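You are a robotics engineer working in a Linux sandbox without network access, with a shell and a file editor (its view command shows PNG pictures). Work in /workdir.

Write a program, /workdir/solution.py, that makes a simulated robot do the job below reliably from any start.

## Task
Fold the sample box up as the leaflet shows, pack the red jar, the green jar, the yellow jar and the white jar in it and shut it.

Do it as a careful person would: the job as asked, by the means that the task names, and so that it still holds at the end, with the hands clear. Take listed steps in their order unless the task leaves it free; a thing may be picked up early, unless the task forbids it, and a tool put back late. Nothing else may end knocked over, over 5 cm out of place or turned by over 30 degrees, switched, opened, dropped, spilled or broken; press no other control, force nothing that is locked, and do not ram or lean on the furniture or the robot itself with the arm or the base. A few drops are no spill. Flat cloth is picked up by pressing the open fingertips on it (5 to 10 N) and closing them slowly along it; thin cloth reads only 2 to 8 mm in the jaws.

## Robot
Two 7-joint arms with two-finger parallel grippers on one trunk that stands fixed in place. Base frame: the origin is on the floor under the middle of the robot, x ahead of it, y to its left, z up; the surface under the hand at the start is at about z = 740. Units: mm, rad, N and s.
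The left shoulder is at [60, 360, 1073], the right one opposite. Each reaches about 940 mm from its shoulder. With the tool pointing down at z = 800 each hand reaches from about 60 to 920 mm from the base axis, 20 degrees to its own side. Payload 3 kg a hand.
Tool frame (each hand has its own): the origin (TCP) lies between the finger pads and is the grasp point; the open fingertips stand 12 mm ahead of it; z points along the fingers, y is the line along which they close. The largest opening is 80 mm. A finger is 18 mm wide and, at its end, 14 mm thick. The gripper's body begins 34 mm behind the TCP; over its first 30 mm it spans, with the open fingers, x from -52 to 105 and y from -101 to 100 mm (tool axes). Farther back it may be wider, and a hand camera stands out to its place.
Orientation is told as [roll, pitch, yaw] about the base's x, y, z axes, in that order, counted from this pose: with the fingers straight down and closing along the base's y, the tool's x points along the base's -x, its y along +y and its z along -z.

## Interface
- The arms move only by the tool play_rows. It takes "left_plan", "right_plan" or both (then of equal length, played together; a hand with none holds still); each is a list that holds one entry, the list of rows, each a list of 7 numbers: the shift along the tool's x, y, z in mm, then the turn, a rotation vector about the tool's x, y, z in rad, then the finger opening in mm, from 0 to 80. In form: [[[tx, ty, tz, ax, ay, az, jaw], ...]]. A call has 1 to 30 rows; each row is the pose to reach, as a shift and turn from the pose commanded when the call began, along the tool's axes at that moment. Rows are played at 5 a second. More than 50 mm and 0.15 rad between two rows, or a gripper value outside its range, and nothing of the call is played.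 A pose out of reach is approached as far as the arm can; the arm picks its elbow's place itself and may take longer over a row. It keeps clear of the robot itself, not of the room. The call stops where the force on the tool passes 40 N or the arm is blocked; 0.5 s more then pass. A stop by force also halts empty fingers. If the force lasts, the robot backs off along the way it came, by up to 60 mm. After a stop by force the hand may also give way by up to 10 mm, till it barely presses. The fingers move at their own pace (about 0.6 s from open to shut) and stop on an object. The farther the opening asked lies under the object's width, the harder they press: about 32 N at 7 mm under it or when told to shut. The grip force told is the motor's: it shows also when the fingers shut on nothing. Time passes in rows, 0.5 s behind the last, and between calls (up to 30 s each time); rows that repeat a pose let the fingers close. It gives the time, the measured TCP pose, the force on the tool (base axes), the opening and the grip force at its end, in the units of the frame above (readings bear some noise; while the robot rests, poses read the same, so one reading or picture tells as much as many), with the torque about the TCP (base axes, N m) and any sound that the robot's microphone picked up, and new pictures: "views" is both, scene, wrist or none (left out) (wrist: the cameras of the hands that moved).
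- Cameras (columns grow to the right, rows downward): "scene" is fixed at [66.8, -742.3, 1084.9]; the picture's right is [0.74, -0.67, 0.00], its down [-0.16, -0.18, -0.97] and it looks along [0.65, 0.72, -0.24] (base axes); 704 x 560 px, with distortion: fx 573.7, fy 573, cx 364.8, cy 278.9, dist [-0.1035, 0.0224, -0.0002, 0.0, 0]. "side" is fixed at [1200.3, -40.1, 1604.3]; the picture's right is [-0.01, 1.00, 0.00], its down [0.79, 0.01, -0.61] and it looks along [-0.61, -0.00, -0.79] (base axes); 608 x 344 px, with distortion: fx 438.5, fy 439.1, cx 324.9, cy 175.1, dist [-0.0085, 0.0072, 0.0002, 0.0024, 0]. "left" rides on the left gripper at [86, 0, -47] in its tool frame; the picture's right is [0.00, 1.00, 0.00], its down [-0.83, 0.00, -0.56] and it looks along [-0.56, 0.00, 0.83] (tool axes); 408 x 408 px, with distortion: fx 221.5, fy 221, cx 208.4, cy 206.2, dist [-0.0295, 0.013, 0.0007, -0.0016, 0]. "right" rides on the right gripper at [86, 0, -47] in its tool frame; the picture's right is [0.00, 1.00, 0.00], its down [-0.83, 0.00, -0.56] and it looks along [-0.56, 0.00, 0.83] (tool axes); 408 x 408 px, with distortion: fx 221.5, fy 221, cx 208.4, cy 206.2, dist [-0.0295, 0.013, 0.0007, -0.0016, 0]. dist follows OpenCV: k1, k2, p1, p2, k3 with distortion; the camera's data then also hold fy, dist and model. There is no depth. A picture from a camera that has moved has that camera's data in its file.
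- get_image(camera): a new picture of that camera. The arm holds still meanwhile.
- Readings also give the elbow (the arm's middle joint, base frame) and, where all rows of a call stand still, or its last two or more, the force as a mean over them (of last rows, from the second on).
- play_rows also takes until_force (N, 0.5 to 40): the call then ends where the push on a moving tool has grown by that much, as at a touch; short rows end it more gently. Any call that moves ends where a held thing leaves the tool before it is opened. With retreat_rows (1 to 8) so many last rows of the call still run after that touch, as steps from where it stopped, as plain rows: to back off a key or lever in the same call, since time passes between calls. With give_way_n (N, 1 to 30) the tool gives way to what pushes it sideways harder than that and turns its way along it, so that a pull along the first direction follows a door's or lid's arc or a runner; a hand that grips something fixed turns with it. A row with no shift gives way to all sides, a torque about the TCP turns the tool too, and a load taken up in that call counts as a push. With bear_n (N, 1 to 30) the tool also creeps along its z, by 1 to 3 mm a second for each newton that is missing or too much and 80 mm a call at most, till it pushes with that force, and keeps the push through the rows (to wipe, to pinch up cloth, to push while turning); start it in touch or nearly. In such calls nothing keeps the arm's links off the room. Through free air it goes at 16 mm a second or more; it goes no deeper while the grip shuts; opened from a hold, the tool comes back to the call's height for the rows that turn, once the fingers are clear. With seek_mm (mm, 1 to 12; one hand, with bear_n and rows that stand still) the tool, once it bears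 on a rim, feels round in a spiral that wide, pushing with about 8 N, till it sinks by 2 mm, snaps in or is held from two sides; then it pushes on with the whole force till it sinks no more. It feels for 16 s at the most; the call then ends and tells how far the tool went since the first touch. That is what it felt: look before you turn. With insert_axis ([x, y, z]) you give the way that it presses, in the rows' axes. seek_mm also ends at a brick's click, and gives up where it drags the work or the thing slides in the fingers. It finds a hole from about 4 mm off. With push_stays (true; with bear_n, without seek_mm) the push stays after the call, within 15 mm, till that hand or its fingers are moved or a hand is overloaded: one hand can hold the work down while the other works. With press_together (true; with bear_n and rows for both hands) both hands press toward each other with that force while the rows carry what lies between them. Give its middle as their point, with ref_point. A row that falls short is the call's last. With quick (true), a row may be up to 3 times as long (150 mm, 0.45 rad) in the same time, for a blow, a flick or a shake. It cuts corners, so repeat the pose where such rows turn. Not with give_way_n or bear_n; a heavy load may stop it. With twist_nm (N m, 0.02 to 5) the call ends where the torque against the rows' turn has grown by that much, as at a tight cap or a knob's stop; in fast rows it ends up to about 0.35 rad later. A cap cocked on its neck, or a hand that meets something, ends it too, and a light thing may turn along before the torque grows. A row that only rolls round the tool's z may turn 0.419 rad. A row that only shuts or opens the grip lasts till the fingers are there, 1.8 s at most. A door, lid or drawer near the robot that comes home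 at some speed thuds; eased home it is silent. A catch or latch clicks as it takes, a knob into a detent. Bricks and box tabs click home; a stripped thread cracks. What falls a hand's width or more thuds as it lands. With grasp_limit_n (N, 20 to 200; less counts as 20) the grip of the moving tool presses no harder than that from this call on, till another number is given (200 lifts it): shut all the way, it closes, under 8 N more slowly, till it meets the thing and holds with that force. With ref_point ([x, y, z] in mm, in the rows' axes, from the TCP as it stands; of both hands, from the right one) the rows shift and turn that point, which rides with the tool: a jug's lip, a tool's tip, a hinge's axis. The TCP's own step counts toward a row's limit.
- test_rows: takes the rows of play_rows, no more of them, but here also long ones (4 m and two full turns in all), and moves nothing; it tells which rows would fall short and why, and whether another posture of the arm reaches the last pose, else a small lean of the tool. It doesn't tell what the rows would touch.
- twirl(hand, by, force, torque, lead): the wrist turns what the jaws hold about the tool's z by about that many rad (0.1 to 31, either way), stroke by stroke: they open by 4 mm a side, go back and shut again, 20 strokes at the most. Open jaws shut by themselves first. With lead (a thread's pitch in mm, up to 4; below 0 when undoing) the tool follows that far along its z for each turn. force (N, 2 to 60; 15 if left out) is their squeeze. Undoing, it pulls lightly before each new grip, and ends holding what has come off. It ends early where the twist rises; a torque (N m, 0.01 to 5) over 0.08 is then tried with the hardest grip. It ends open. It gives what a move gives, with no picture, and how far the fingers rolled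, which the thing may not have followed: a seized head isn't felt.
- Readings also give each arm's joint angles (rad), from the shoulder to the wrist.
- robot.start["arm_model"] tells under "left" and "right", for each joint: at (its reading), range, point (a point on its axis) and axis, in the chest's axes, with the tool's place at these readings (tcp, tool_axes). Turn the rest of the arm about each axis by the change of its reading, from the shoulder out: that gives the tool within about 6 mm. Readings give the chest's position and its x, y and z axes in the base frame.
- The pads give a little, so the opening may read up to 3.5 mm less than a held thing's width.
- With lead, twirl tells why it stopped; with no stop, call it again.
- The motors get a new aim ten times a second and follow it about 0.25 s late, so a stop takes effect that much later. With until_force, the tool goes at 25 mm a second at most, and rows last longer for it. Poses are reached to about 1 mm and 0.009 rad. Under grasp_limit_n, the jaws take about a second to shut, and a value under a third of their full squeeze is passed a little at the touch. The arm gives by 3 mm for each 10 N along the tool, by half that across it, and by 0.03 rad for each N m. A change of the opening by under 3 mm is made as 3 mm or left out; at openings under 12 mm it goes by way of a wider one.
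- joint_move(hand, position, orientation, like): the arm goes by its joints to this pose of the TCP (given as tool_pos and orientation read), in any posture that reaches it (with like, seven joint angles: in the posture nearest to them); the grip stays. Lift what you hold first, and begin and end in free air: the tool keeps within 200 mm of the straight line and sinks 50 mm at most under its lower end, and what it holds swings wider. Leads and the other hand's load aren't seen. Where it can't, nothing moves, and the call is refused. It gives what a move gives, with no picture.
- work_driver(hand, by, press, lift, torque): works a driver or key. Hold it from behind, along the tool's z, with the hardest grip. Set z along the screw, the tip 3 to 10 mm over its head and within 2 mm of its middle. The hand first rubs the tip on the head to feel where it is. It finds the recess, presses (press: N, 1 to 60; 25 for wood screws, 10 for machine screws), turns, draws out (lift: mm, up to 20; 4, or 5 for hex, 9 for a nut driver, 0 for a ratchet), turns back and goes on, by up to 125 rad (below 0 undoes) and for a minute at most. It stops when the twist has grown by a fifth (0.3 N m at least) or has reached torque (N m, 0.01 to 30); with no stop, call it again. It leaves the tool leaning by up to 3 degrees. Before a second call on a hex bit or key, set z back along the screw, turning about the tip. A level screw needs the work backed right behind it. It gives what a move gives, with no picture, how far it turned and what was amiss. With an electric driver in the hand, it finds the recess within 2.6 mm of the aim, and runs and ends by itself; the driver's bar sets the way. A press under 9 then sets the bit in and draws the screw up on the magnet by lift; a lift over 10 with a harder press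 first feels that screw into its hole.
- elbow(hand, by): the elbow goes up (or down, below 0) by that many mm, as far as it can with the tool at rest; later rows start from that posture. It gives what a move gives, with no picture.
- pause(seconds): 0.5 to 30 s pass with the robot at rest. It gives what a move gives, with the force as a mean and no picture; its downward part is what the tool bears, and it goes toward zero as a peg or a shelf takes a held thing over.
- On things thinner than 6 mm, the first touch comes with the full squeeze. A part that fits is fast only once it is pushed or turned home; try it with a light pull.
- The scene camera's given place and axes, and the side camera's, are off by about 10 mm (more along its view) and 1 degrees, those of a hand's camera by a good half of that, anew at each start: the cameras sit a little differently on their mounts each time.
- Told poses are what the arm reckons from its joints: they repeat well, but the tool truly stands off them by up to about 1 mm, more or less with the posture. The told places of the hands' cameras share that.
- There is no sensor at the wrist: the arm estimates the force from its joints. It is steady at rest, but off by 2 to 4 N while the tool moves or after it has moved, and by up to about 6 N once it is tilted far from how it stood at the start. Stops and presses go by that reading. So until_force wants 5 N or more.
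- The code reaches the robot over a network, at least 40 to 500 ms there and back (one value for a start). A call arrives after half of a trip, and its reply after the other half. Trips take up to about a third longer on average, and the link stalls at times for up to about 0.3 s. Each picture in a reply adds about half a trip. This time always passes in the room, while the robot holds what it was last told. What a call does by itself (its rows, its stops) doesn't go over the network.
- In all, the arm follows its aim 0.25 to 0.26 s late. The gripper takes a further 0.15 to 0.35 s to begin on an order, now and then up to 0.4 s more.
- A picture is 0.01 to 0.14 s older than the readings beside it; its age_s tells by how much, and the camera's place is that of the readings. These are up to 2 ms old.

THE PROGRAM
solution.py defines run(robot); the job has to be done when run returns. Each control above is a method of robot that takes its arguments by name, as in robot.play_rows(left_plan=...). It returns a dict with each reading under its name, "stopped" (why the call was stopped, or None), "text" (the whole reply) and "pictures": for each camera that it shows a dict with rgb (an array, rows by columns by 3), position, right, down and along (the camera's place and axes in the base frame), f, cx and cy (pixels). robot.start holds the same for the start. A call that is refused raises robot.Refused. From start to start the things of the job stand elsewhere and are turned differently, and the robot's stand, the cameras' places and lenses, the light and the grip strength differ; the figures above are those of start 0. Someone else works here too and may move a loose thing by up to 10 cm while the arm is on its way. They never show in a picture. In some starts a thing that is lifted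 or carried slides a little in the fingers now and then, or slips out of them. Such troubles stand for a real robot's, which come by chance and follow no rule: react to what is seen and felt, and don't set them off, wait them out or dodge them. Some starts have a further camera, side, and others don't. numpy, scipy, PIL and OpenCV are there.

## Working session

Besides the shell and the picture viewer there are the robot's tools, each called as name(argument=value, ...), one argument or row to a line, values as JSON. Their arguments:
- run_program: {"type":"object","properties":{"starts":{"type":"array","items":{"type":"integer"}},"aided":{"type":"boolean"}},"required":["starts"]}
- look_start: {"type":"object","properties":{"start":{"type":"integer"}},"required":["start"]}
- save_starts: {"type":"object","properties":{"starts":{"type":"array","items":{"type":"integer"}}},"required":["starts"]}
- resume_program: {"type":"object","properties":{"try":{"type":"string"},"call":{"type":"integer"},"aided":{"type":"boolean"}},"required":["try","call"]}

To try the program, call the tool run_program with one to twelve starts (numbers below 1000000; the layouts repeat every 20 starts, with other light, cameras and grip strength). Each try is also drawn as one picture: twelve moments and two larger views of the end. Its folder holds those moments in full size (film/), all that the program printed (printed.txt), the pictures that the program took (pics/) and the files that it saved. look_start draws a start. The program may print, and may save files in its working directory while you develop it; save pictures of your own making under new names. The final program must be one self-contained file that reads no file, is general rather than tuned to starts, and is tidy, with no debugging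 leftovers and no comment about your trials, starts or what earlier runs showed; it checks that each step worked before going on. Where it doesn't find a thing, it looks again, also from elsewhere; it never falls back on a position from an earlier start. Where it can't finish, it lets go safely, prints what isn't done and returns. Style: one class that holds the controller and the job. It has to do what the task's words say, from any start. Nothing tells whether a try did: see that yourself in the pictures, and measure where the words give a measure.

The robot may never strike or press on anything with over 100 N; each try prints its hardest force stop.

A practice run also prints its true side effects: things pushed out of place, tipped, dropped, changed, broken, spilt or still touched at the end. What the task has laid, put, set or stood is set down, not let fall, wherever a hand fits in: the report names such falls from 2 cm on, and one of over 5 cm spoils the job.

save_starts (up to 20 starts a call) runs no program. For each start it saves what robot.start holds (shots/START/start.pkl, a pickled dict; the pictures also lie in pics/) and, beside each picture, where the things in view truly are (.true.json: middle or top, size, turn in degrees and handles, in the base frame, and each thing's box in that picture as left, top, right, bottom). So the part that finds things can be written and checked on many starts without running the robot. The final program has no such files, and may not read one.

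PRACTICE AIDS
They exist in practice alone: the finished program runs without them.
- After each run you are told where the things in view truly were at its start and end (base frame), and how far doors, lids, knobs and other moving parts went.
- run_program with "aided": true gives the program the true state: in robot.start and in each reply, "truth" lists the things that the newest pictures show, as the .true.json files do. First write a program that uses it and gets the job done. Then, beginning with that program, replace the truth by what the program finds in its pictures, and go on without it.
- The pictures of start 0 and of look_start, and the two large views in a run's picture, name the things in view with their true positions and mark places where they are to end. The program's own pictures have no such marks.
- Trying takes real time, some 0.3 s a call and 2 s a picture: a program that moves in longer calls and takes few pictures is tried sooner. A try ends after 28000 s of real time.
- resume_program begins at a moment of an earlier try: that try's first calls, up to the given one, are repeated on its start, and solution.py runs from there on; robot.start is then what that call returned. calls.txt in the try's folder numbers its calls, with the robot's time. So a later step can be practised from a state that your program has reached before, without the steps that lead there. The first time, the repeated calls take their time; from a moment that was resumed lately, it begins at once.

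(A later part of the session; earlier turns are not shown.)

```bash
cd /workdir && cat src/a_head.py src/b_arm.py
```

```text
"""Fold the sample box up, pack the four jars in it and shut it.

Most places are given in the box's own frame: the origin lies on the table under the middle of the
box's base, Y points toward the lid, Z up, and X toward the near side (the one facing the robot).
"""
import contextlib
import itertools
import re
from functools import partial

import cv2
import numpy as np
from scipy.optimize import least_squares
from scipy.spatial.transform import Rotation

TABLE = 740.0                       # height of the table top
CARD = 3.0                          # thickness of the card
WALL = 56.0                         # height of the rolled front wall
JAR_RADIUS, JAR_HEIGHT = 19.5, 30.0
GRASP = 24.0                        # height at which a jar is held
JARS = ('red', 'green', 'yellow', 'white')
HANDS = ('left', 'right')
OTHER = {'left': 'right', 'right': 'left'}
END = {'left': -1, 'right': 1}      # the end of the box, along its Y, that is each hand's own
SHOULDER = {'left': np.array([60.0, 360.0]), 'right': np.array([60.0, -360.0])}
X, Y, Z = np.eye(3)
AROUND = np.stack(np.meshgrid(*[np.arange(-45, 46.0)] * 2, indexing='ij'), -1)      # a fine map around a jar


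def vec(*values):
    return np.array(values, float)


def turn(axis, degrees):
    return Rotation.from_rotvec(np.radians(degrees) * np.asarray(axis, float)).as_matrix()


def lean(toward_x, toward_y):
    """Tips the wrist over the fingertips by so many degrees toward +X and +Y."""
    return Rotation.from_rotvec(np.radians([-toward_y, toward_x, 0])).as_matrix()


def swing(outward, degrees):
    """For a panel that lay along `outward`: the way it points at this angle, and its outer face's normal."""
    a = np.radians(degrees)
    return outward * np.cos(a) + Z * np.sin(a), outward * np.sin(a) - Z * np.cos(a)


# Tool orientations with the fingers down, named by the side on which the hand's camera sits.
NEAR = np.diag([1.0, -1.0, -1.0])
BACK = turn(Z, 90) @ NEAR
FRONT = turn(Z, -90) @ NEAR
NEUTRAL = np.diag([-1.0, 1.0, -1.0])        # what the robot tells as orientation [0, 0, 0]
TIP = vec(0, 0, 12)                         # the fingertips' middle in the tool frame
CAMERA = vec(86, 0, -47)                    # the hand camera's place in the tool frame


def at_own_end(hand, slant):
    """A hand's orientation toward its own end of the box: its camera on that side, its wrist leaned that way."""
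    return lean(0, END[hand] * slant) @ (FRONT if hand == 'left' else BACK)


def blank():
    """The flat blank: panel -> (parent, point on the crease, way from the crease to the free edge, outline)."""
    def both_sides(half):
        return half + [(-x, y) for x, y in reversed(half)]
    panels = {
        'base': (None, None, None, both_sides([(86.5, -76.5), (86.5, 76.5)])),
        'front': ('base', (0, -76.5), -Y, both_sides([(87, -76.5), (87, -130)])),
        'top': ('front', (0, -130), -Y, both_sides([(84.5, -130), (84.5, -136.5)])),
        'inner': ('top', (0, -136.5), -Y, both_sides([(84.2, -136.5), (80.7, -187.7)])),
        'back': ('base', (0, 76.5), Y, both_sides([(87, 76.5), (87, 129.5)])),
        'lid': ('back', (0, 129.5), Y, both_sides([(83, 129.5), (83, 272.5)])),
        'flap': ('lid', (0, 272.5), Y, both_sides([(77.7, 272.5), (65.7, 317.2)])),
    }
    side = [(86.5, -73.2), (139.8, -73.2), (139.8, 73.2), (86.5, 73.2)]
    ear = [(89.5, 73.2), (137.8, 73.2), (137.8, 113.6), (127.8, 133.1), (89.5, 133.1)]
    wing = [(82, 135.5), (96, 140.5), (108, 152), (117.6, 166.2), (127.2, 185.5), (127.2, 248.7), (82, 266)]
    for name, s in (('near', 1), ('far', -1)):
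        def mirror(outline, t=1):
            return [(s * x, t * y) for x, y in outline]
        panels[name + ' side'] = ('base', (s * 86.5, 0), s * X, mirror(side))
        panels[name + ' front ear'] = (name + ' side', (0, -73.2), -Y, mirror(ear, -1))
        panels[name + ' back ear'] = (name + ' side', (0, 73.2), Y, mirror(ear))
        panels[name + ' wing'] = ('lid', (s * 82, 0), s * X, mirror(wing))
        panels[name + ' tab'] = ('inner', (0, -187.7), -Y, mirror([(31, -187.7), (31, -190.7), (65, -190.7), (65, -187.7)]))
    return panels


PANELS = blank()
LID_ROOM = (236, 205, 305)      # what the work on the far wing needs of the table
ROLLED = {'front': 90, 'inner': 90, 'near side': 89, 'far side': 89, 'near front ear': 90, 'far front ear': 90}


class BoxPacker:
    """Drives both arms, keeps track of the box and the jars through the hand cameras, and does the job."""

    CELL = 4.0      # grain of the table's map

    def __init__(self, robot):
        self.robot = robot
        self.reading = dict(robot.start)
        self.aim = {hand: self.measured(hand) for hand in HANDS}
        self.jaw = {hand: float(np.clip(self.reading[hand + '_gripper_width'], 0, 80)) for hand in HANDS}
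        self.clicks = 0
        self.carried = None                                 # the jar in the left hand
        self.holder = None                                  # the hand that holds the box,
        self.held_at, self.push = np.zeros(3), 0            # where it stood last, and how hard it bears down
        self.mount = {hand: np.zeros(6) for hand in HANDS}  # each camera's shift and turn off its told place
        self.table_warmth = {}
        self.cells = np.stack(np.meshgrid(np.arange(200, 1000, self.CELL), np.arange(-700, 700, self.CELL), indexing='ij'), -1)
        self.bare = np.zeros(self.cells.shape[:2], bool)    # where the table's top has been seen
        self.covered = self.bare.copy()                     # where the box or a jar has stood
        self.rim = self.rims()
        self.pose = vec(550, -120, 180)                     # the box's x, y and yaw; only a place to begin looking
        self.angles = dict.fromkeys(PANELS, 0.0)
        self.farther = dict.fromkeys(PANELS, 0)             # how much more than usual each panel needs bending
        self.lid_lifted = False
        self.jars = {}                                      # each jar's place,
        self.axis = dict.fromkeys(JARS, Z)                  # and the way from its foot to its cap
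        self.views = []

    # ------------------------------------------------------------------ moving the arms

    def note(self, reply):
        self.reading.update(reply)
        self.clicks += str(reply.get('heard')).count('click')
        return reply

    def measured(self, hand):
        orientation = Rotation.from_euler('xyz', self.reading[hand + '_orientation']).as_matrix() @ NEUTRAL
        return vec(*self.reading[hand + '_tool_pos']), orientation

    def to_base(self, point, pose=None):
        pose = self.pose if pose is None else pose
        return vec(pose[0], pose[1], TABLE) + turn(Z, pose[2]) @ point

    def to_box(self, point, pose=None):
        pose = self.pose if pose is None else pose
        return (point - vec(pose[0], pose[1], TABLE)) @ turn(Z, pose[2])

    def at(self, point, tool, part=TIP, jaw=None, pose=None):
        """The waypoint that puts a part of the tool (tool axes) on a point of the box's frame."""
        pose = self.pose if pose is None else pose
        return self.to_base(vec(*point) - tool @ part, pose), turn(Z, pose[2]) @ tool, jaw

    def aimed(self, hand, part):
        position, orientation = self.aim[hand]
        return self.to_box(position + orientation @ part)

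    def shifted(self, hand, shift, jaw=None):
        position, orientation = self.aim[hand]
        return position + turn(Z, self.pose[2]) @ vec(*shift), orientation, jaw

    @staticmethod
    def foot(tool, jaw=0, toward=0 * X):
        """The fingertips' lowest edge or corner; of those on the side `toward`, if that is given."""
        corners = np.array([(9 * a, (jaw / 2 + 14) * b, 12) for a in (-1, 1) for b in (-1, 1)])
        merit = corners @ tool.T @ (3 * toward - Z)
        return corners[merit > merit.max() - 0.3].mean(axis=0)

    def rows_for(self, ways, step):
        """Cuts the hands' waypoints into equally many poses, none farther apart than a row may be."""
        poses = {hand: [(*self.aim[hand], self.jaw[hand])] for hand in ways}
        for i in range(max(map(len, ways.values()))):
            legs = {}
            for hand, way in ways.items():
                (p0, r0, j0), (p1, r1, j1) = poses[hand][-1], way[min(i, len(way) - 1)]
                legs[hand] = (p0, r0, j0, p1 - p0, Rotation.from_matrix(r0.T @ r1).as_rotvec(), 0 if j1 is None else j1 - j0)
            count = int(max(max(np.linalg.norm(leg[3]) / step, np.linalg.norm(leg[4]) / 0.14) for leg in legs.values())) + 1
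            for hand, (p0, r0, j0, shift, twist, opening) in legs.items():
                for f in np.arange(1, count + 1) / count:
                    poses[hand].append((p0 + f * shift, r0 @ Rotation.from_rotvec(f * twist).as_matrix(), j0 + f * opening))
        return {hand: way[1:] for hand, way in poses.items()}

    def play(self, batch, **options):
        """Plays one call's poses and follows where they leave each hand's aim. Gives the rows played and why it stopped."""
        plans = {}
        for hand, way in batch.items():
            position, orientation = self.aim[hand]
            plans[hand + '_plan'] = [[[*((p - position) @ orientation).tolist(),
                                       *Rotation.from_matrix(orientation.T @ r).as_rotvec().tolist(),
                                       float(np.clip(jaw, 0, 80))] for p, r, jaw in way]]
        reply = self.note(self.robot.play_rows(views='none', **plans, **options))
        stopped = reply['stopped'] or ''
        short = re.search(r'out of reach.*?row (\d+)', reply['text'])      # a row that falls short ends the call, too
        row = re.search(r'row (\d+)', stopped) or short
        for hand, way in batch.items():
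            played = min(int(row.group(1)), len(way)) if row else len(way)
            before = way[played - 2][0] if played > 1 else self.aim[hand][0]
            position, orientation, self.jaw[hand] = way[played - 1]
            here = self.measured(hand)
            if "row's line" in stopped:
                leg = position - before
                position = before + leg * np.clip((here[0] - before) @ leg / max(leg @ leg, 1e-9), -3, 1)
            elif stopped or 'bear_n' in options or (short and np.linalg.norm(here[0] - position) > 3):
                position, orientation = here
            self.aim[hand] = (position, orientation)
        return played, stopped

    def move(self, ways, step=40, rest=0, **options):
        """Moves the hands through their waypoints. Tells whether a touch (until_force) ended the move."""
        if self.holder in ways:
            self.holder = None
        poses = self.rows_for({hand: way if isinstance(way, list) else [way] for hand, way in ways.items()}, step)
        poses = {hand: way + way[-1:] * rest for hand, way in poses.items()}
        jolts = 0
        while any(poses.values()):
            played, stopped = self.play({hand: way[:30] for hand, way in poses.items()}, **options)
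            poses = {hand: way[played:] for hand, way in poses.items()}
            overload = 'passed its limit' in stopped
            if 'held thing' in stopped:
                if self.carried:
                    name, self.carried = self.carried, None
                    self.jars[name] = self.measured('left')[0][:2]
                    raise RuntimeError(f'the {name} jar slipped from the fingers')
            elif overload and self.holder and jolts < 2 and (self.holder in stopped or 'until_force' in options):
                jolts += 1
                self.press(self.holder)         # an overload of either hand ends the holding hand's push
                if 'until_force' in options:
                    return True
            elif overload or 'blocked' in stopped:
                raise RuntimeError('a hand ran into something')
            elif stopped:
                return True
        return False

    def go(self, hand, way, **options):
        return self.move({hand: way}, **options)

    def settle(self, hand, way, **options):
        """Goes to a waypoint in free air and counts further moves from where the hand has truly come to rest."""
        self.go(hand, way, rest=1, **options)
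        self.aim[hand] = self.measured(hand)

    def grip(self, hand, jaw):
        self.go(hand, (*self.aim[hand], jaw), rest=3)
        return self.reading[hand + '_gripper_width']

    def wait(self, seconds):
        self.note(self.robot.pause(seconds=seconds))

    def give(self):
        """How far the hand that holds the box has been drawn along with it."""
        return (self.measured(self.holder)[0] - self.held_at) * (1, 1, 0) if self.holder else 0 * X

    def follow_holder(self):
        shift = self.give()
        self.pose, self.held_at = self.pose + shift, self.held_at + shift

    def touch(self, hand, end, force=6):
        """Creeps toward a waypoint. Tells whether it met something that pushes back, yields, or stops it twice."""
        way, given, first = end[0] - self.aim[hand][0], self.give(), None
        way /= np.linalg.norm(way)
        for _ in range(6):
            stopped = self.go(hand, end, step=1.2, until_force=force)
            if (self.give() - given) @ way > 0.8:
                return True
            if not stopped:
                return False
            here = self.aim[hand][0]
            if -way @ self.reading[hand + '_wrist_force'] > force or (first is not None and np.linalg.norm(here - first) < 1.5):
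                return True
            first = here
        return True

    def take_posture(self, hand, waypoint, wrist=None):
        """Goes by the joints to a waypoint high over the table, with the elbow upright."""
        position, orientation, _ = waypoint
        sign = -1 if hand == 'left' else 1
        out = (position - 207 * orientation[:, 2])[:2] - SHOULDER[hand]
        heading = np.arctan2(out[1], out[0])
        roll = (heading - np.arctan2(-orientation[1, 0], -orientation[0, 0]) + np.pi) % (2 * np.pi) - np.pi
        shoulder, elbow = (np.interp(np.linalg.norm(out), (300, 550, 750), a) for a in ((-0.6, 0.1, 0.8), (2.8, 2.2, 1.2)))
        like = [sign * heading, shoulder, 0, elbow, *(wrist or (0, np.pi - shoulder - elbow, sign * roll))]
        self.note(self.robot.joint_move(hand=hand, position=position.tolist(), like=[float(q) for q in like],
                                        orientation=Rotation.from_matrix(orientation @ NEUTRAL).as_euler('xyz').tolist()))
        self.aim[hand] = (position, orientation)

    def rise(self, height):
        """Lifts both hands straight up till their fingertips are so high over the table; singly if one holds the other up."""
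        for hands, slack in ((HANDS, 2), (['left'], 25), (['right'], 25)):
            missing = {hand: height - self.aimed(hand, TIP)[2] for hand in hands}
            ways = {hand: [self.shifted(hand, Z * min(up, 15)), self.shifted(hand, Z * up)]
                    for hand, up in missing.items() if up > slack}
            if ways:
                self.move(ways, step=30)
            for hand in hands:
                if np.linalg.norm(self.measured(hand)[0] - self.aim[hand][0]) > 2:
                    self.aim[hand] = self.measured(hand)

    def within_reach(self, hand, point, tool):
        """The tool's orientation, leaned toward the arm's shoulder if the point lies too far out for it."""
        home = self.to_box(vec(*SHOULDER[hand], TABLE)) - (point - 219 * tool[:, 2]) * (1, 1, 0)
        distance = np.linalg.norm(home[:2])
        return lean(*home[:2] / distance * np.clip((distance - 772) / 3.5, 0, 30)) @ tool

    def press(self, hand):
        """Makes a hand bear down on the box and stay so."""
        if self.push:
            self.go(hand, self.shifted(hand, 0 * Z), rest=4, bear_n=self.push, push_stays=True,
                    insert_axis=(-self.aim[hand][1][2]).tolist())
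        self.holder = hand

    def hold(self, hand, point, tool, jaw, force=22, by_way_of=()):
        """Presses the fingertips on a point of the box and leaves them pressing."""
        point, foot = vec(*point), self.foot(tool, jaw)
        first, *further = by_way_of or [point + Z * 25]
        self.go(hand, [self.at(first + Z * up, tool, foot, jaw) for up in (45, 0)])
        self.check_unmoved(hand)
        self.go(hand, [self.at(place, tool, foot) for place in (*further, point + Z * 3.5)], step=12)
        self.go(hand, self.at(point - Z * 6, tool, foot), step=0.6, until_force=5)
        self.go(hand, self.shifted(hand, -1.5 * Z), step=0.5)
        self.push = force
        self.press(hand)
        self.held_at = self.measured(hand)[0]
        if abs(self.aimed(hand, foot)[2] - point[2]) > 8:
            raise RuntimeError('the box is not under the holding hand')

    def let_go(self):
        """Frees both hands from whatever they are at."""
        for hand in sorted(HANDS, key=lambda hand: hand == self.holder):
            try:
                self.aim[hand] = self.measured(hand)
                if hand == 'left' and self.carried:
                    self.set_down(self.jars[self.carried], self.aim[hand][1])
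                elif self.reading[hand + '_gripper_force'] > 15 and self.reading[hand + '_gripper_width'] > 1:
                    self.grip(hand, min(self.reading[hand + '_gripper_width'] + 25, 80))
                position, orientation = self.aim[hand]
                self.go(hand, (position - 45 * orientation[:, 2] + 10 * Z, orientation, None), step=10)
            except (RuntimeError, self.robot.Refused) as trouble:
                print('while letting go:', trouble)
        self.carried = None
```

```bash
cd /workdir && cat src/c_eye.py
```

```text
    # ------------------------------------------------------------------ pictures

    def photos(self, hands=HANDS):
        return [self.develop(hand, self.note(self.robot.get_image(camera=hand))['pictures'][hand]) for hand in hands]

    def develop(self, hand, picture):
        """Prepares a hand camera's picture: how much warmer than the blue table each pixel is."""
        rgb = cv2.GaussianBlur(picture['rgb'].astype(np.float32), (0, 0), 0.7)
        light = rgb.sum(axis=2) + 15
        warmth = (rgb[..., 0] - rgb[..., 2]) / light
        level = self.table_warmth.get(hand, np.percentile(warmth, 15))
        alike = warmth[np.abs(warmth - level) < 0.03]
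        if alike.size > 10000:
            level = np.median(alike)
        self.table_warmth.setdefault(hand, level)
        tint = warmth - level
        greenish = (rgb[..., 1] - (rgb[..., 0] + rgb[..., 2]) / 2) / light
        lit = light > 110
        table, card = lit & (tint < 0.04) & (greenish < 0.04), lit & (tint > 0.13) & (np.abs(greenish) < 0.045)
        bright = light / (np.median(light[table | card]) if (table | card).any() else np.inf)
        amber = (tint > 0.25) & (greenish > 0.02) & (greenish < 0.35 * tint - 0.052)      # the jars' glass
        return {'hand': hand, 'origin': vec(*picture['position']),
                'axes': np.column_stack([picture[k] for k in ('right', 'down', 'along')]),
                'focal': vec(picture['f'], picture.get('fy', picture['f'])),
                'centre': vec(picture['cx'], picture['cy']), 'dist': picture.get('dist', [0] * 5),
                'tint': tint, 'light': light, 'table': table, 'card': card, 'amber': amber,
                'red': (greenish < -0.045) & (tint > 0.13),
                'green': (greenish > 0.04) & (tint < 0.12),
                'yellow': (greenish > 0.033) & (tint > 0.2) & (bright > 0.75) & ~amber,
                'white': (np.abs(greenish) < 0.025) & (np.abs(tint - 0.085) < 0.04) & (bright > 1.08)}

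    def project(self, view, points, mount=None):
        """Pixels of points in the base frame, and whether they lie ahead of the camera."""
        mount = self.mount[view['hand']] if mount is None else mount
        q = ((points - view['origin']) @ view['axes'] - mount[:3]) @ Rotation.from_rotvec(np.radians(mount[3:])).as_matrix()
        depth = np.maximum(q[..., 2], 20)
        x, y = q[..., 0] / depth, q[..., 1] / depth
        k1, k2, p1, p2, k3 = view['dist']
        r = np.minimum(x * x + y * y, 2.2)
        g = 1 + k1 * r + k2 * r ** 2 + k3 * r ** 3
        bent = np.stack([x * g + 2 * p1 * x * y + p2 * (r + 2 * x * x), y * g + p1 * (r + 2 * y * y) + 2 * p2 * x * y], -1)
        return bent * view['focal'] + view['centre'], q[..., 2] > 20

    @staticmethod
    def sample(image, pixels):
        pixels = pixels.astype(np.float32)
        return cv2.remap(image.astype(np.float32), pixels[..., 0], pixels[..., 1], cv2.INTER_LINEAR)

    def from_above(self, view, image, height, cells=None):
        """An image of the view, laid out on the table's map as if all it shows lay at this height."""
        cells = self.cells if cells is None else cells
        pixels, ahead = self.project(view, np.dstack([cells, np.full(cells.shape[:2], TABLE + height)]))
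        return self.sample(image, pixels) * ahead

    # ------------------------------------------------------------------ the box's shape

    @staticmethod
    def rims():
        """Points along each panel's outline, on both of its faces."""
        rims = {}
        for name, (_, _, _, outline) in PANELS.items():
            corners = np.array(outline, float)
            points, ways = [], []
            for a, b in zip(corners, np.roll(corners, -1, axis=0)):
                length = np.linalg.norm(b - a)
                for f in np.linspace(0, 1, int(length / 6) + 2)[:-1]:
                    points.append(a + f * (b - a))
                    ways.append((b - a) / length * (f > 0))
            flat = np.array([points, np.add(points, ways)])
            rims[name] = np.stack([np.dstack([flat, np.full(flat.shape[:2], z)]) for z in (1.2, CARD)])
        return rims

    def shape(self, pose, angles):
        """The rim points in the base frame: panel -> array [face, point or its neighbour, number, xyz]."""
        frames = {'base': (turn(Z, pose[2]), vec(pose[0], pose[1], TABLE))}
        for name, (parent, crease, outward, _) in PANELS.items():
            if parent:
                rotation, shift = frames[parent]
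                angle = angles['inner' if name == 'top' else name]      # the wall's narrow top takes half of the roll
                fold, pivot = turn(np.cross(outward, Z), angle), vec(*crease, CARD / 2)
                frames[name] = (rotation @ fold, shift + rotation @ (pivot - fold @ pivot))
        return {name: self.rim[name] @ rotation.T + shift for name, (rotation, shift) in frames.items()}

    @staticmethod
    def paint(size, polygons):
        mask = np.zeros(size, np.uint8)
        for points in polygons:
            if len(points) > 2:
                cv2.fillConvexPoly(mask, cv2.convexHull(np.round(points * 16).astype(np.int32)), 1, shift=4)
        return mask

    def silhouette(self, view, shape, scale=1):
        seen = (self.project(view, points[:, 0].reshape(-1, 3)) for points in shape.values())
        return self.paint(tuple(scale * n for n in view['tint'].shape), [scale * pixels[ahead] for pixels, ahead in seen])

    def mismatch(self, views, pose, angles):
        """Pixels of bare table under the box's silhouette, less the pixels of card under it."""
        shape = self.shape(pose, angles)
        masks = [self.silhouette(view, shape) > 0 for view in views]
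        return sum(int(v['table'][m].sum()) - int(v['card'][m].sum()) for v, m in zip(views, masks))

    def edges(self, view, shape, reach):
        """Pairs the silhouette's points with the card's edge against the table, up to `reach` pixels away.

        Gives (face, number) of each paired rim point, its outward direction in the picture, how far along
        that direction the edge lies, and the number of points that could have been paired.
        """
        mask = self.silhouette(view, shape, 2)
        pixels, ahead = self.project(view, np.concatenate(list(shape.values()), axis=2))
        way = pixels[1, 1] - pixels[1, 0]
        length = np.linalg.norm(way, axis=1)
        number = np.tile(np.flatnonzero((length > 0.1) & ahead.all(axis=(0, 1))), 2)
        normal = way[number, ::-1] * (1, -1) / length[number, None] * np.repeat([1, -1], len(number) // 2)[:, None]
        face = ((pixels[1, 0, number] - pixels[0, 0, number]) * normal).sum(axis=1) > 0
        start = pixels[face.astype(int), 0, number]

        def across(image, offsets, scale=1):
            return self.sample(image, scale * (start[:, None] + normal[:, None] * np.asarray(offsets)[:, None]))
        cover = across(mask, [-3, -1, 1, 2.5, 4], 2)
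        outer = (cover[:, :2].min(axis=1) > 0.5) & (cover[:, 2:].max(axis=1) < 0.5)
        offsets = np.arange(-reach - 2.5, reach + 3, 0.5)
        warm, card, table = (across(image, offsets) for image in (view['tint'] * view['light'], view['card'], view['table']))
        open_to_view = outer & ((card + table)[:, [0, -1]].min(axis=1) > 0.5)
        excess = warm[:, 5:-5] - (warm[:, 1:-9] + warm[:, 9:-1]) / 2
        crossing = (excess[:, :-1] > 0) & (excess[:, 1:] <= 0) & (card[:, 1:-10] > 0.5) & (table[:, 10:-1] > 0.5)
        place = offsets[5:-6] + 0.5 * excess[:, :-1] / np.maximum(excess[:, :-1] - excess[:, 1:], 1e-6)
        place = np.where(crossing, place, np.inf)
        place = place[np.arange(len(place)), np.abs(place).argmin(axis=1)]
        good = outer & np.isfinite(place)
        found = ((start * normal).sum(axis=1) + place)[good]
        return (face[good].astype(int), number[good]), normal[good], found, int((open_to_view | good).sum())

    def fit(self, views, creases=(), calibrate=False, reaches=(6, 3, 3), within=1.5):
        """Fits the box's pose, the creases' angles and, if asked, the cameras' mounts to the card's edges.

        Gives the share of the visible silhouette that then lies on an edge.
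        """
        def unpack(p):
            mounts = dict(zip(HANDS, p[-12:].reshape(2, 6))) if calibrate else self.mount
            return p[:3], {**self.angles, **dict(zip(creases, p[3:]))}, mounts

        def misses(p, pairs):
            pose, angles, mounts = unpack(p)
            points = np.concatenate(list(self.shape(pose, angles).values()), axis=2)[:, 0]
            return np.concatenate([(self.project(view, points[which], mounts[view['hand']])[0] * normal).sum(axis=1) - found
                                   for view, (which, normal, found, _) in zip(views, pairs)])
        p = np.concatenate([self.pose, [self.angles[c] for c in creases]] + [self.mount[h] for h in HANDS if calibrate])
        prior, spread = p.copy(), np.array([30, 30, 10] + [4] * len(creases) + [8, 8, 8, 1, 1, 1] * 2 * calibrate)
        leeway = np.array([np.inf] * 3 + [7] * len(creases) + [np.inf] * 12 * calibrate)
        for reach in reaches:
            shape = self.shape(self.pose, self.angles)
            pairs = [self.edges(view, shape, reach) for view in views]
            p = least_squares(lambda q: np.concatenate([misses(q, pairs), 0.3 * (q - prior) / spread]), p,
                              bounds=(prior - leeway, prior + leeway), x_scale=spread,
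                              loss='cauchy', f_scale=reach / 5, max_nfev=15).x
            self.pose, self.angles, self.mount = unpack(p)
        return (np.abs(misses(p, pairs)) < within).sum() / max(sum(pair[3] for pair in pairs), 60)

    def search(self, views):
        """Finds the box anywhere on the table by sliding and turning its shadow, as a camera casts it, over the map."""
        maps = [(self.from_above(v, v['card'], CARD) - self.from_above(v, v['table'], CARD)).astype(np.float32) for v in views]
        best = (-np.inf, None)
        for yaw in range(0, 360, 3):
            shape, score = self.shape(vec(*self.pose[:2], yaw), self.angles), 0
            for view, image in zip(views, maps):
                eye, shadows = view['origin'], []
                for points in shape.values():
                    rays = points[:, 0].reshape(-1, 3) - eye
                    spots = eye + rays * (TABLE - eye[2]) / np.minimum(rays[:, 2:], -50)
                    shadows.append((spots[:, 1::-1] - self.pose[1::-1]) / self.CELL + 100)
                shadow = self.paint((201, 201), shadows)
                kernel = 2.0 * shadow - cv2.dilate(shadow, np.ones((7, 7), np.uint8))
                score = score + cv2.filter2D(image, -1, kernel.astype(np.float32), borderType=cv2.BORDER_CONSTANT)
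            cell = np.unravel_index(score.argmax(), score.shape)
            best = max(best, (score[cell], (*self.cells[cell], yaw)))
        self.pose = vec(*best[1])

    def read_creases(self, views, creases, expected):
        """Takes the angles of these creases that explain the views best; in doubt, those expected."""
        expected, fitted = ([angles[crease] for crease in creases] for angles in (expected, self.angles))
        guesses = itertools.product(np.arange(0, 111, 5 * len(creases)), repeat=len(creases))
        best = min(itertools.chain([expected, fitted], guesses), key=lambda guess: (
            self.mismatch(views, self.pose, {**self.angles, **dict(zip(creases, guess))})
            + 4 * np.abs(np.subtract(guess, expected)).sum()))
        self.angles = {**self.angles, **dict(zip(creases, best))}

    def read_ear(self, name, view):
        """A folded ear has only card behind it: takes the angle at which its cut edges lie on the most contrast."""
        contrast = cv2.GaussianBlur(np.minimum(np.hypot(*np.gradient(np.log(view['light']))), 0.05), (0, 0), 1)
        cut = np.abs(self.rim[name][0, 0, :, 1]) > 85

        def score(angle):
            points = self.shape(self.pose, {**self.angles, name: angle})[name][:, 0, cut]
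            return self.sample(contrast, self.project(view, points)[0]).mean()
        self.angles[name] = max(range(33, 121, 3), key=score)

    def check_unmoved(self, *hands):
        shape = self.shape(self.pose, self.angles)
        for view in self.photos(hands):
            under = cv2.erode(self.silhouette(view, shape), np.ones((11, 11), np.uint8)) > 0
            if view['table'][under].sum() > 0.03 * under.sum() + 300:
                raise RuntimeError('the box has been moved')

    # ------------------------------------------------------------------ the table and the jars

    @staticmethod
    def stand_out(image, grain):
        """For each cell of a map: by how much a disc of a jar's size there exceeds the ring around it."""
        radius = np.linalg.norm(np.mgrid[-24:25:grain, -24:25:grain], axis=0)
        disc, ring = radius < JAR_RADIUS - 0.5, (radius > JAR_RADIUS + 0.5) & (radius < 24.5)
        return cv2.filter2D(image.astype(np.float32), -1, disc / disc.sum() - ring / ring.sum())

    def patches(self, view, mask):
        """Places where the mask shows something of a jar's size, with table or card around it."""
        close = np.linalg.norm(self.cells - view['origin'][:2], axis=2) < 1.5 * (view['origin'][2] - TABLE)
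        rough = self.stand_out(self.from_above(view, mask, JAR_HEIGHT), self.CELL) * close
        ground = self.from_above(view, view['table'] | view['card'], JAR_HEIGHT)
        for _ in range(6):
            if rough.max() < 0.25:
                return
            middle = self.cells[np.unravel_index(rough.argmax(), rough.shape)]
            distance = np.linalg.norm(self.cells - middle, axis=2)
            rough[distance < 16] = 0
            if ground[(distance > 26) & (distance < 45)].mean() > 0.35:
                yield middle

    def find_jar(self, name, view):
        """How well the most lid-like patch of the jar's colour stands out, and its place."""
        radius = np.linalg.norm(AROUND, axis=2)
        best = (0, None)
        for middle in self.patches(view, view[name]):
            shade = self.from_above(view, view[name] * view['light'], JAR_HEIGHT, middle + AROUND)
            alike = np.exp(-((shade / max(np.percentile(shade[radius < 17], 65), 1) - 1) / 0.22) ** 2)
            fine = self.stand_out(alike, 1) * (radius < 20)
            if fine.max() > best[0]:
                best = (fine.max(), middle + AROUND[fine >= fine.max() - 0.01].mean(axis=0))
        return best

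    def jar_outline(self, eye, place, axis):
        """Where around a place the eye sees a jar's cap and label, and where its amber foot, if it lies along `axis`."""
        side = X if axis[2] else np.cross(Z, axis)
        ring = JAR_RADIUS * np.array([turn(axis, a) @ side for a in range(0, 360, 20)])
        centre = vec(*place, TABLE + (JAR_HEIGHT / 2 if axis[2] else JAR_RADIUS))
        parts = []
        for start, end in ((-7, 15), (-15, -7)):
            rays = np.vstack([centre + ring + along * axis for along in (start, end)]) - eye
            spots = (eye + rays * (TABLE + JAR_HEIGHT - eye[2]) / rays[:, 2:])[:, :2] - place - AROUND[0, 0]
            parts.append(self.paint(AROUND.shape[:2], [spots[:, ::-1]]) > 0)
        top, foot = parts
        return (top, foot & ~top) if (eye - centre) @ axis > -7 else (top & ~foot, foot)

    def read_jar(self, name, view):
        """Finds a jar however it lies: how well it fits, its place, and the way from its foot to its cap."""
        def total(image, zone):
            return cv2.filter2D(image, -1, zone.astype(np.float32), borderType=cv2.BORDER_CONSTANT)
        best = (0, None, None)
        for middle in self.patches(view, view[name] | view['amber']):
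            if any(np.linalg.norm(middle - place) < 30 for other, place in self.jars.items() if other != name):
                continue
            colour, amber = (self.from_above(view, view[key], JAR_HEIGHT, middle + AROUND).astype(np.float32)
                             for key in (name, 'amber'))
            for axis in [Z, -Z] + [turn(Z, a) @ X for a in range(0, 360, 6)]:
                top, foot = self.jar_outline(view['origin'], middle, axis)
                whole = top | foot
                border = (cv2.dilate(whole.astype(np.uint8), np.ones((9, 9), np.uint8)) > 0) & ~whole
                match = (total(colour, top) + total(amber, foot)) / whole.sum() - total(colour + amber, border) / border.sum()
                if match.max() > best[0]:
                    best = (match.max(), middle + AROUND[match >= match.max() - 0.005].mean(axis=0), axis)
        return best

    def map_table(self, views):
        """Notes where these views show bare table and where they show jars."""
        for view in views:
            close = np.linalg.norm(self.cells - view['origin'][:2], axis=2) < 2 * (view['origin'][2] - TABLE)
            self.bare |= close & (self.from_above(view, view['table'], 0) > 0.6)
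        edge, _ = self.free_table()
        for name in JARS:
            match, place = max((self.find_jar(name, view) for view in views), key=lambda found: found[0])
            clear = match > (0.7 if name == 'white' else 0.55)      # the floor and the leaflet are white, too
            if clear and place[0] > edge and np.linalg.norm(place - self.jars.get(name, place)) < 130:
                self.jars[name] = place
                self.covered |= np.linalg.norm(self.cells - place, axis=2) < 45

    def sight(self, name, view):
        """Takes from a view where a jar is and whether it has fallen over; tells whether the view shows it."""
        self.map_table([view])
        (match, place), axis = self.find_jar(name, view), Z
        if match < 0.78:
            match, place, axis = self.read_jar(name, view)
        self.jars.pop(name, None)
        if match > 0.5:
            self.jars[name], self.axis[name] = place, axis
        return name in self.jars

    def free_table(self):
        """The table's front edge, and for each y of the map how far out the table is free."""
        shape = self.shape(self.pose, dict.fromkeys(PANELS, 0.0))
        outlines = [(points[0, 0, :, 1::-1] - self.cells[0, 0, ::-1]) / self.CELL for points in shape.values()]
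        self.covered |= self.paint(self.bare.shape, outlines) > 0
        bare = cv2.morphologyEx(self.bare.astype(np.uint8), cv2.MORPH_OPEN, np.ones((3, 3), np.uint8))
        _, patches, sizes, _ = cv2.connectedComponentsWithStats(bare)
        top = np.isin(patches, 1 + np.flatnonzero(sizes[1:, cv2.CC_STAT_HEIGHT] * self.CELL > 200))
        xs, ys = self.cells[:, 0, 0], self.cells[0, :, 1]
        edge = np.percentile(xs[top.argmax(axis=0)][(np.abs(ys) < 450) & top.any(axis=0)], 35)
        known = cv2.morphologyEx(bare | self.covered, cv2.MORPH_CLOSE, np.ones((9, 9), np.uint8))
        blocked = (known == 0) & (xs[:, None] > edge + 220)
        blocked[-1] = True
        return edge, xs[blocked.argmax(axis=0)]

    # ------------------------------------------------------------------ looking

    def look_down(self, places, height=420):
        """Pictures straight down from over these places (hand -> x, y)."""
        tool = turn(Y, 34) @ NEUTRAL
        self.rise(200)
        self.move({hand: (vec(*place, TABLE + height) - tool @ CAMERA, tool, 80) for hand, place in places.items()}, rest=1)
        return self.photos(places)

    def perch(self, swivel=0):
        """Takes the hands over the box's two ends, from where their cameras face each other, and takes pictures."""
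        height, lid_end = (250, 200) if self.lid_lifted else (140, 245)
        self.rise(height)
        for hand, y, tool in (('left', -150, FRONT), ('right', 245, BACK)):
            if self.aim[hand][1][2, 2] > -0.6 or abs(self.reading[hand + '_joint angles'][2]) > 1.3:
                self.rise(280)
                with contextlib.suppress(self.robot.Refused):
                    self.take_posture(hand, self.at((0, y, 280), tool))
        square = np.clip(180 - self.pose[2], -45, 45) if swivel else 0
        ways = {'left': self.at((0.7 * swivel, -130, height), turn(Z, square + swivel) @ FRONT, jaw=80),
                'right': self.at((0.7 * swivel, lid_end, height), turn(Z, square - swivel) @ BACK, jaw=80)}
        self.move(ways, rest=1)
        for hand in HANDS:
            if abs(self.reading[hand + '_joint angles'][2]) > 0.45:
                self.note(self.robot.elbow(hand=hand, by=250))
        return self.photos()

    def find_box(self):
        """Looks for the box from high above, from one place after another till its outline fits."""
        last_seen = self.pose
        for x, y in ((540, -200), (470, -330), (620, -100)):
            views = self.look_down({'left': (x + 20, y + 460), 'right': (x, y)})
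            for _ in range(2):
                self.search(views)
            if self.fit(views, reaches=(12, 7, 4), within=5) > 0.5:
                return views
            self.pose = last_seen
        raise RuntimeError('the box is not to be seen')

    def survey(self):
        """Finds the flat blank, uses it to calibrate the hand cameras, and maps the table."""
        views = self.find_box()
        for swivel in (150, 80, 0):
            views += self.perch(swivel)
        if self.fit(views, calibrate=True, reaches=(16, 10, 6, 3, 3)) < 0.75:
            self.mount = {hand: np.zeros(6) for hand in HANDS}
            raise RuntimeError('the pictures of the blank do not agree')
        self.map_table(views)
        self.views = views[-2:]
        self.fit(self.views)

    def look(self, *groups):
        """Measures the box's pose and the angles in each group of creases anew; those of a lifted lid always."""
        sagging = ['back', 'lid'] * self.lid_lifted
        groups = (sagging, *groups) if sagging else groups
        for lost in (False, True, True):
            if lost:
                self.map_table(self.find_box())
            self.views = self.perch()
            pose, expected = self.pose, dict(self.angles)
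            for reaches in ((14, 6), (6, 3)):
                for group in groups:
                    self.read_creases(self.views, group, expected)
                self.fit(self.views, sagging, reaches=reaches)
            if self.fit(self.views, [crease for group in groups for crease in group]) > 0.6:
                self.map_table(self.views)
                return
            self.pose, self.angles = pose, expected
        raise RuntimeError('the box does not look as it should')
```

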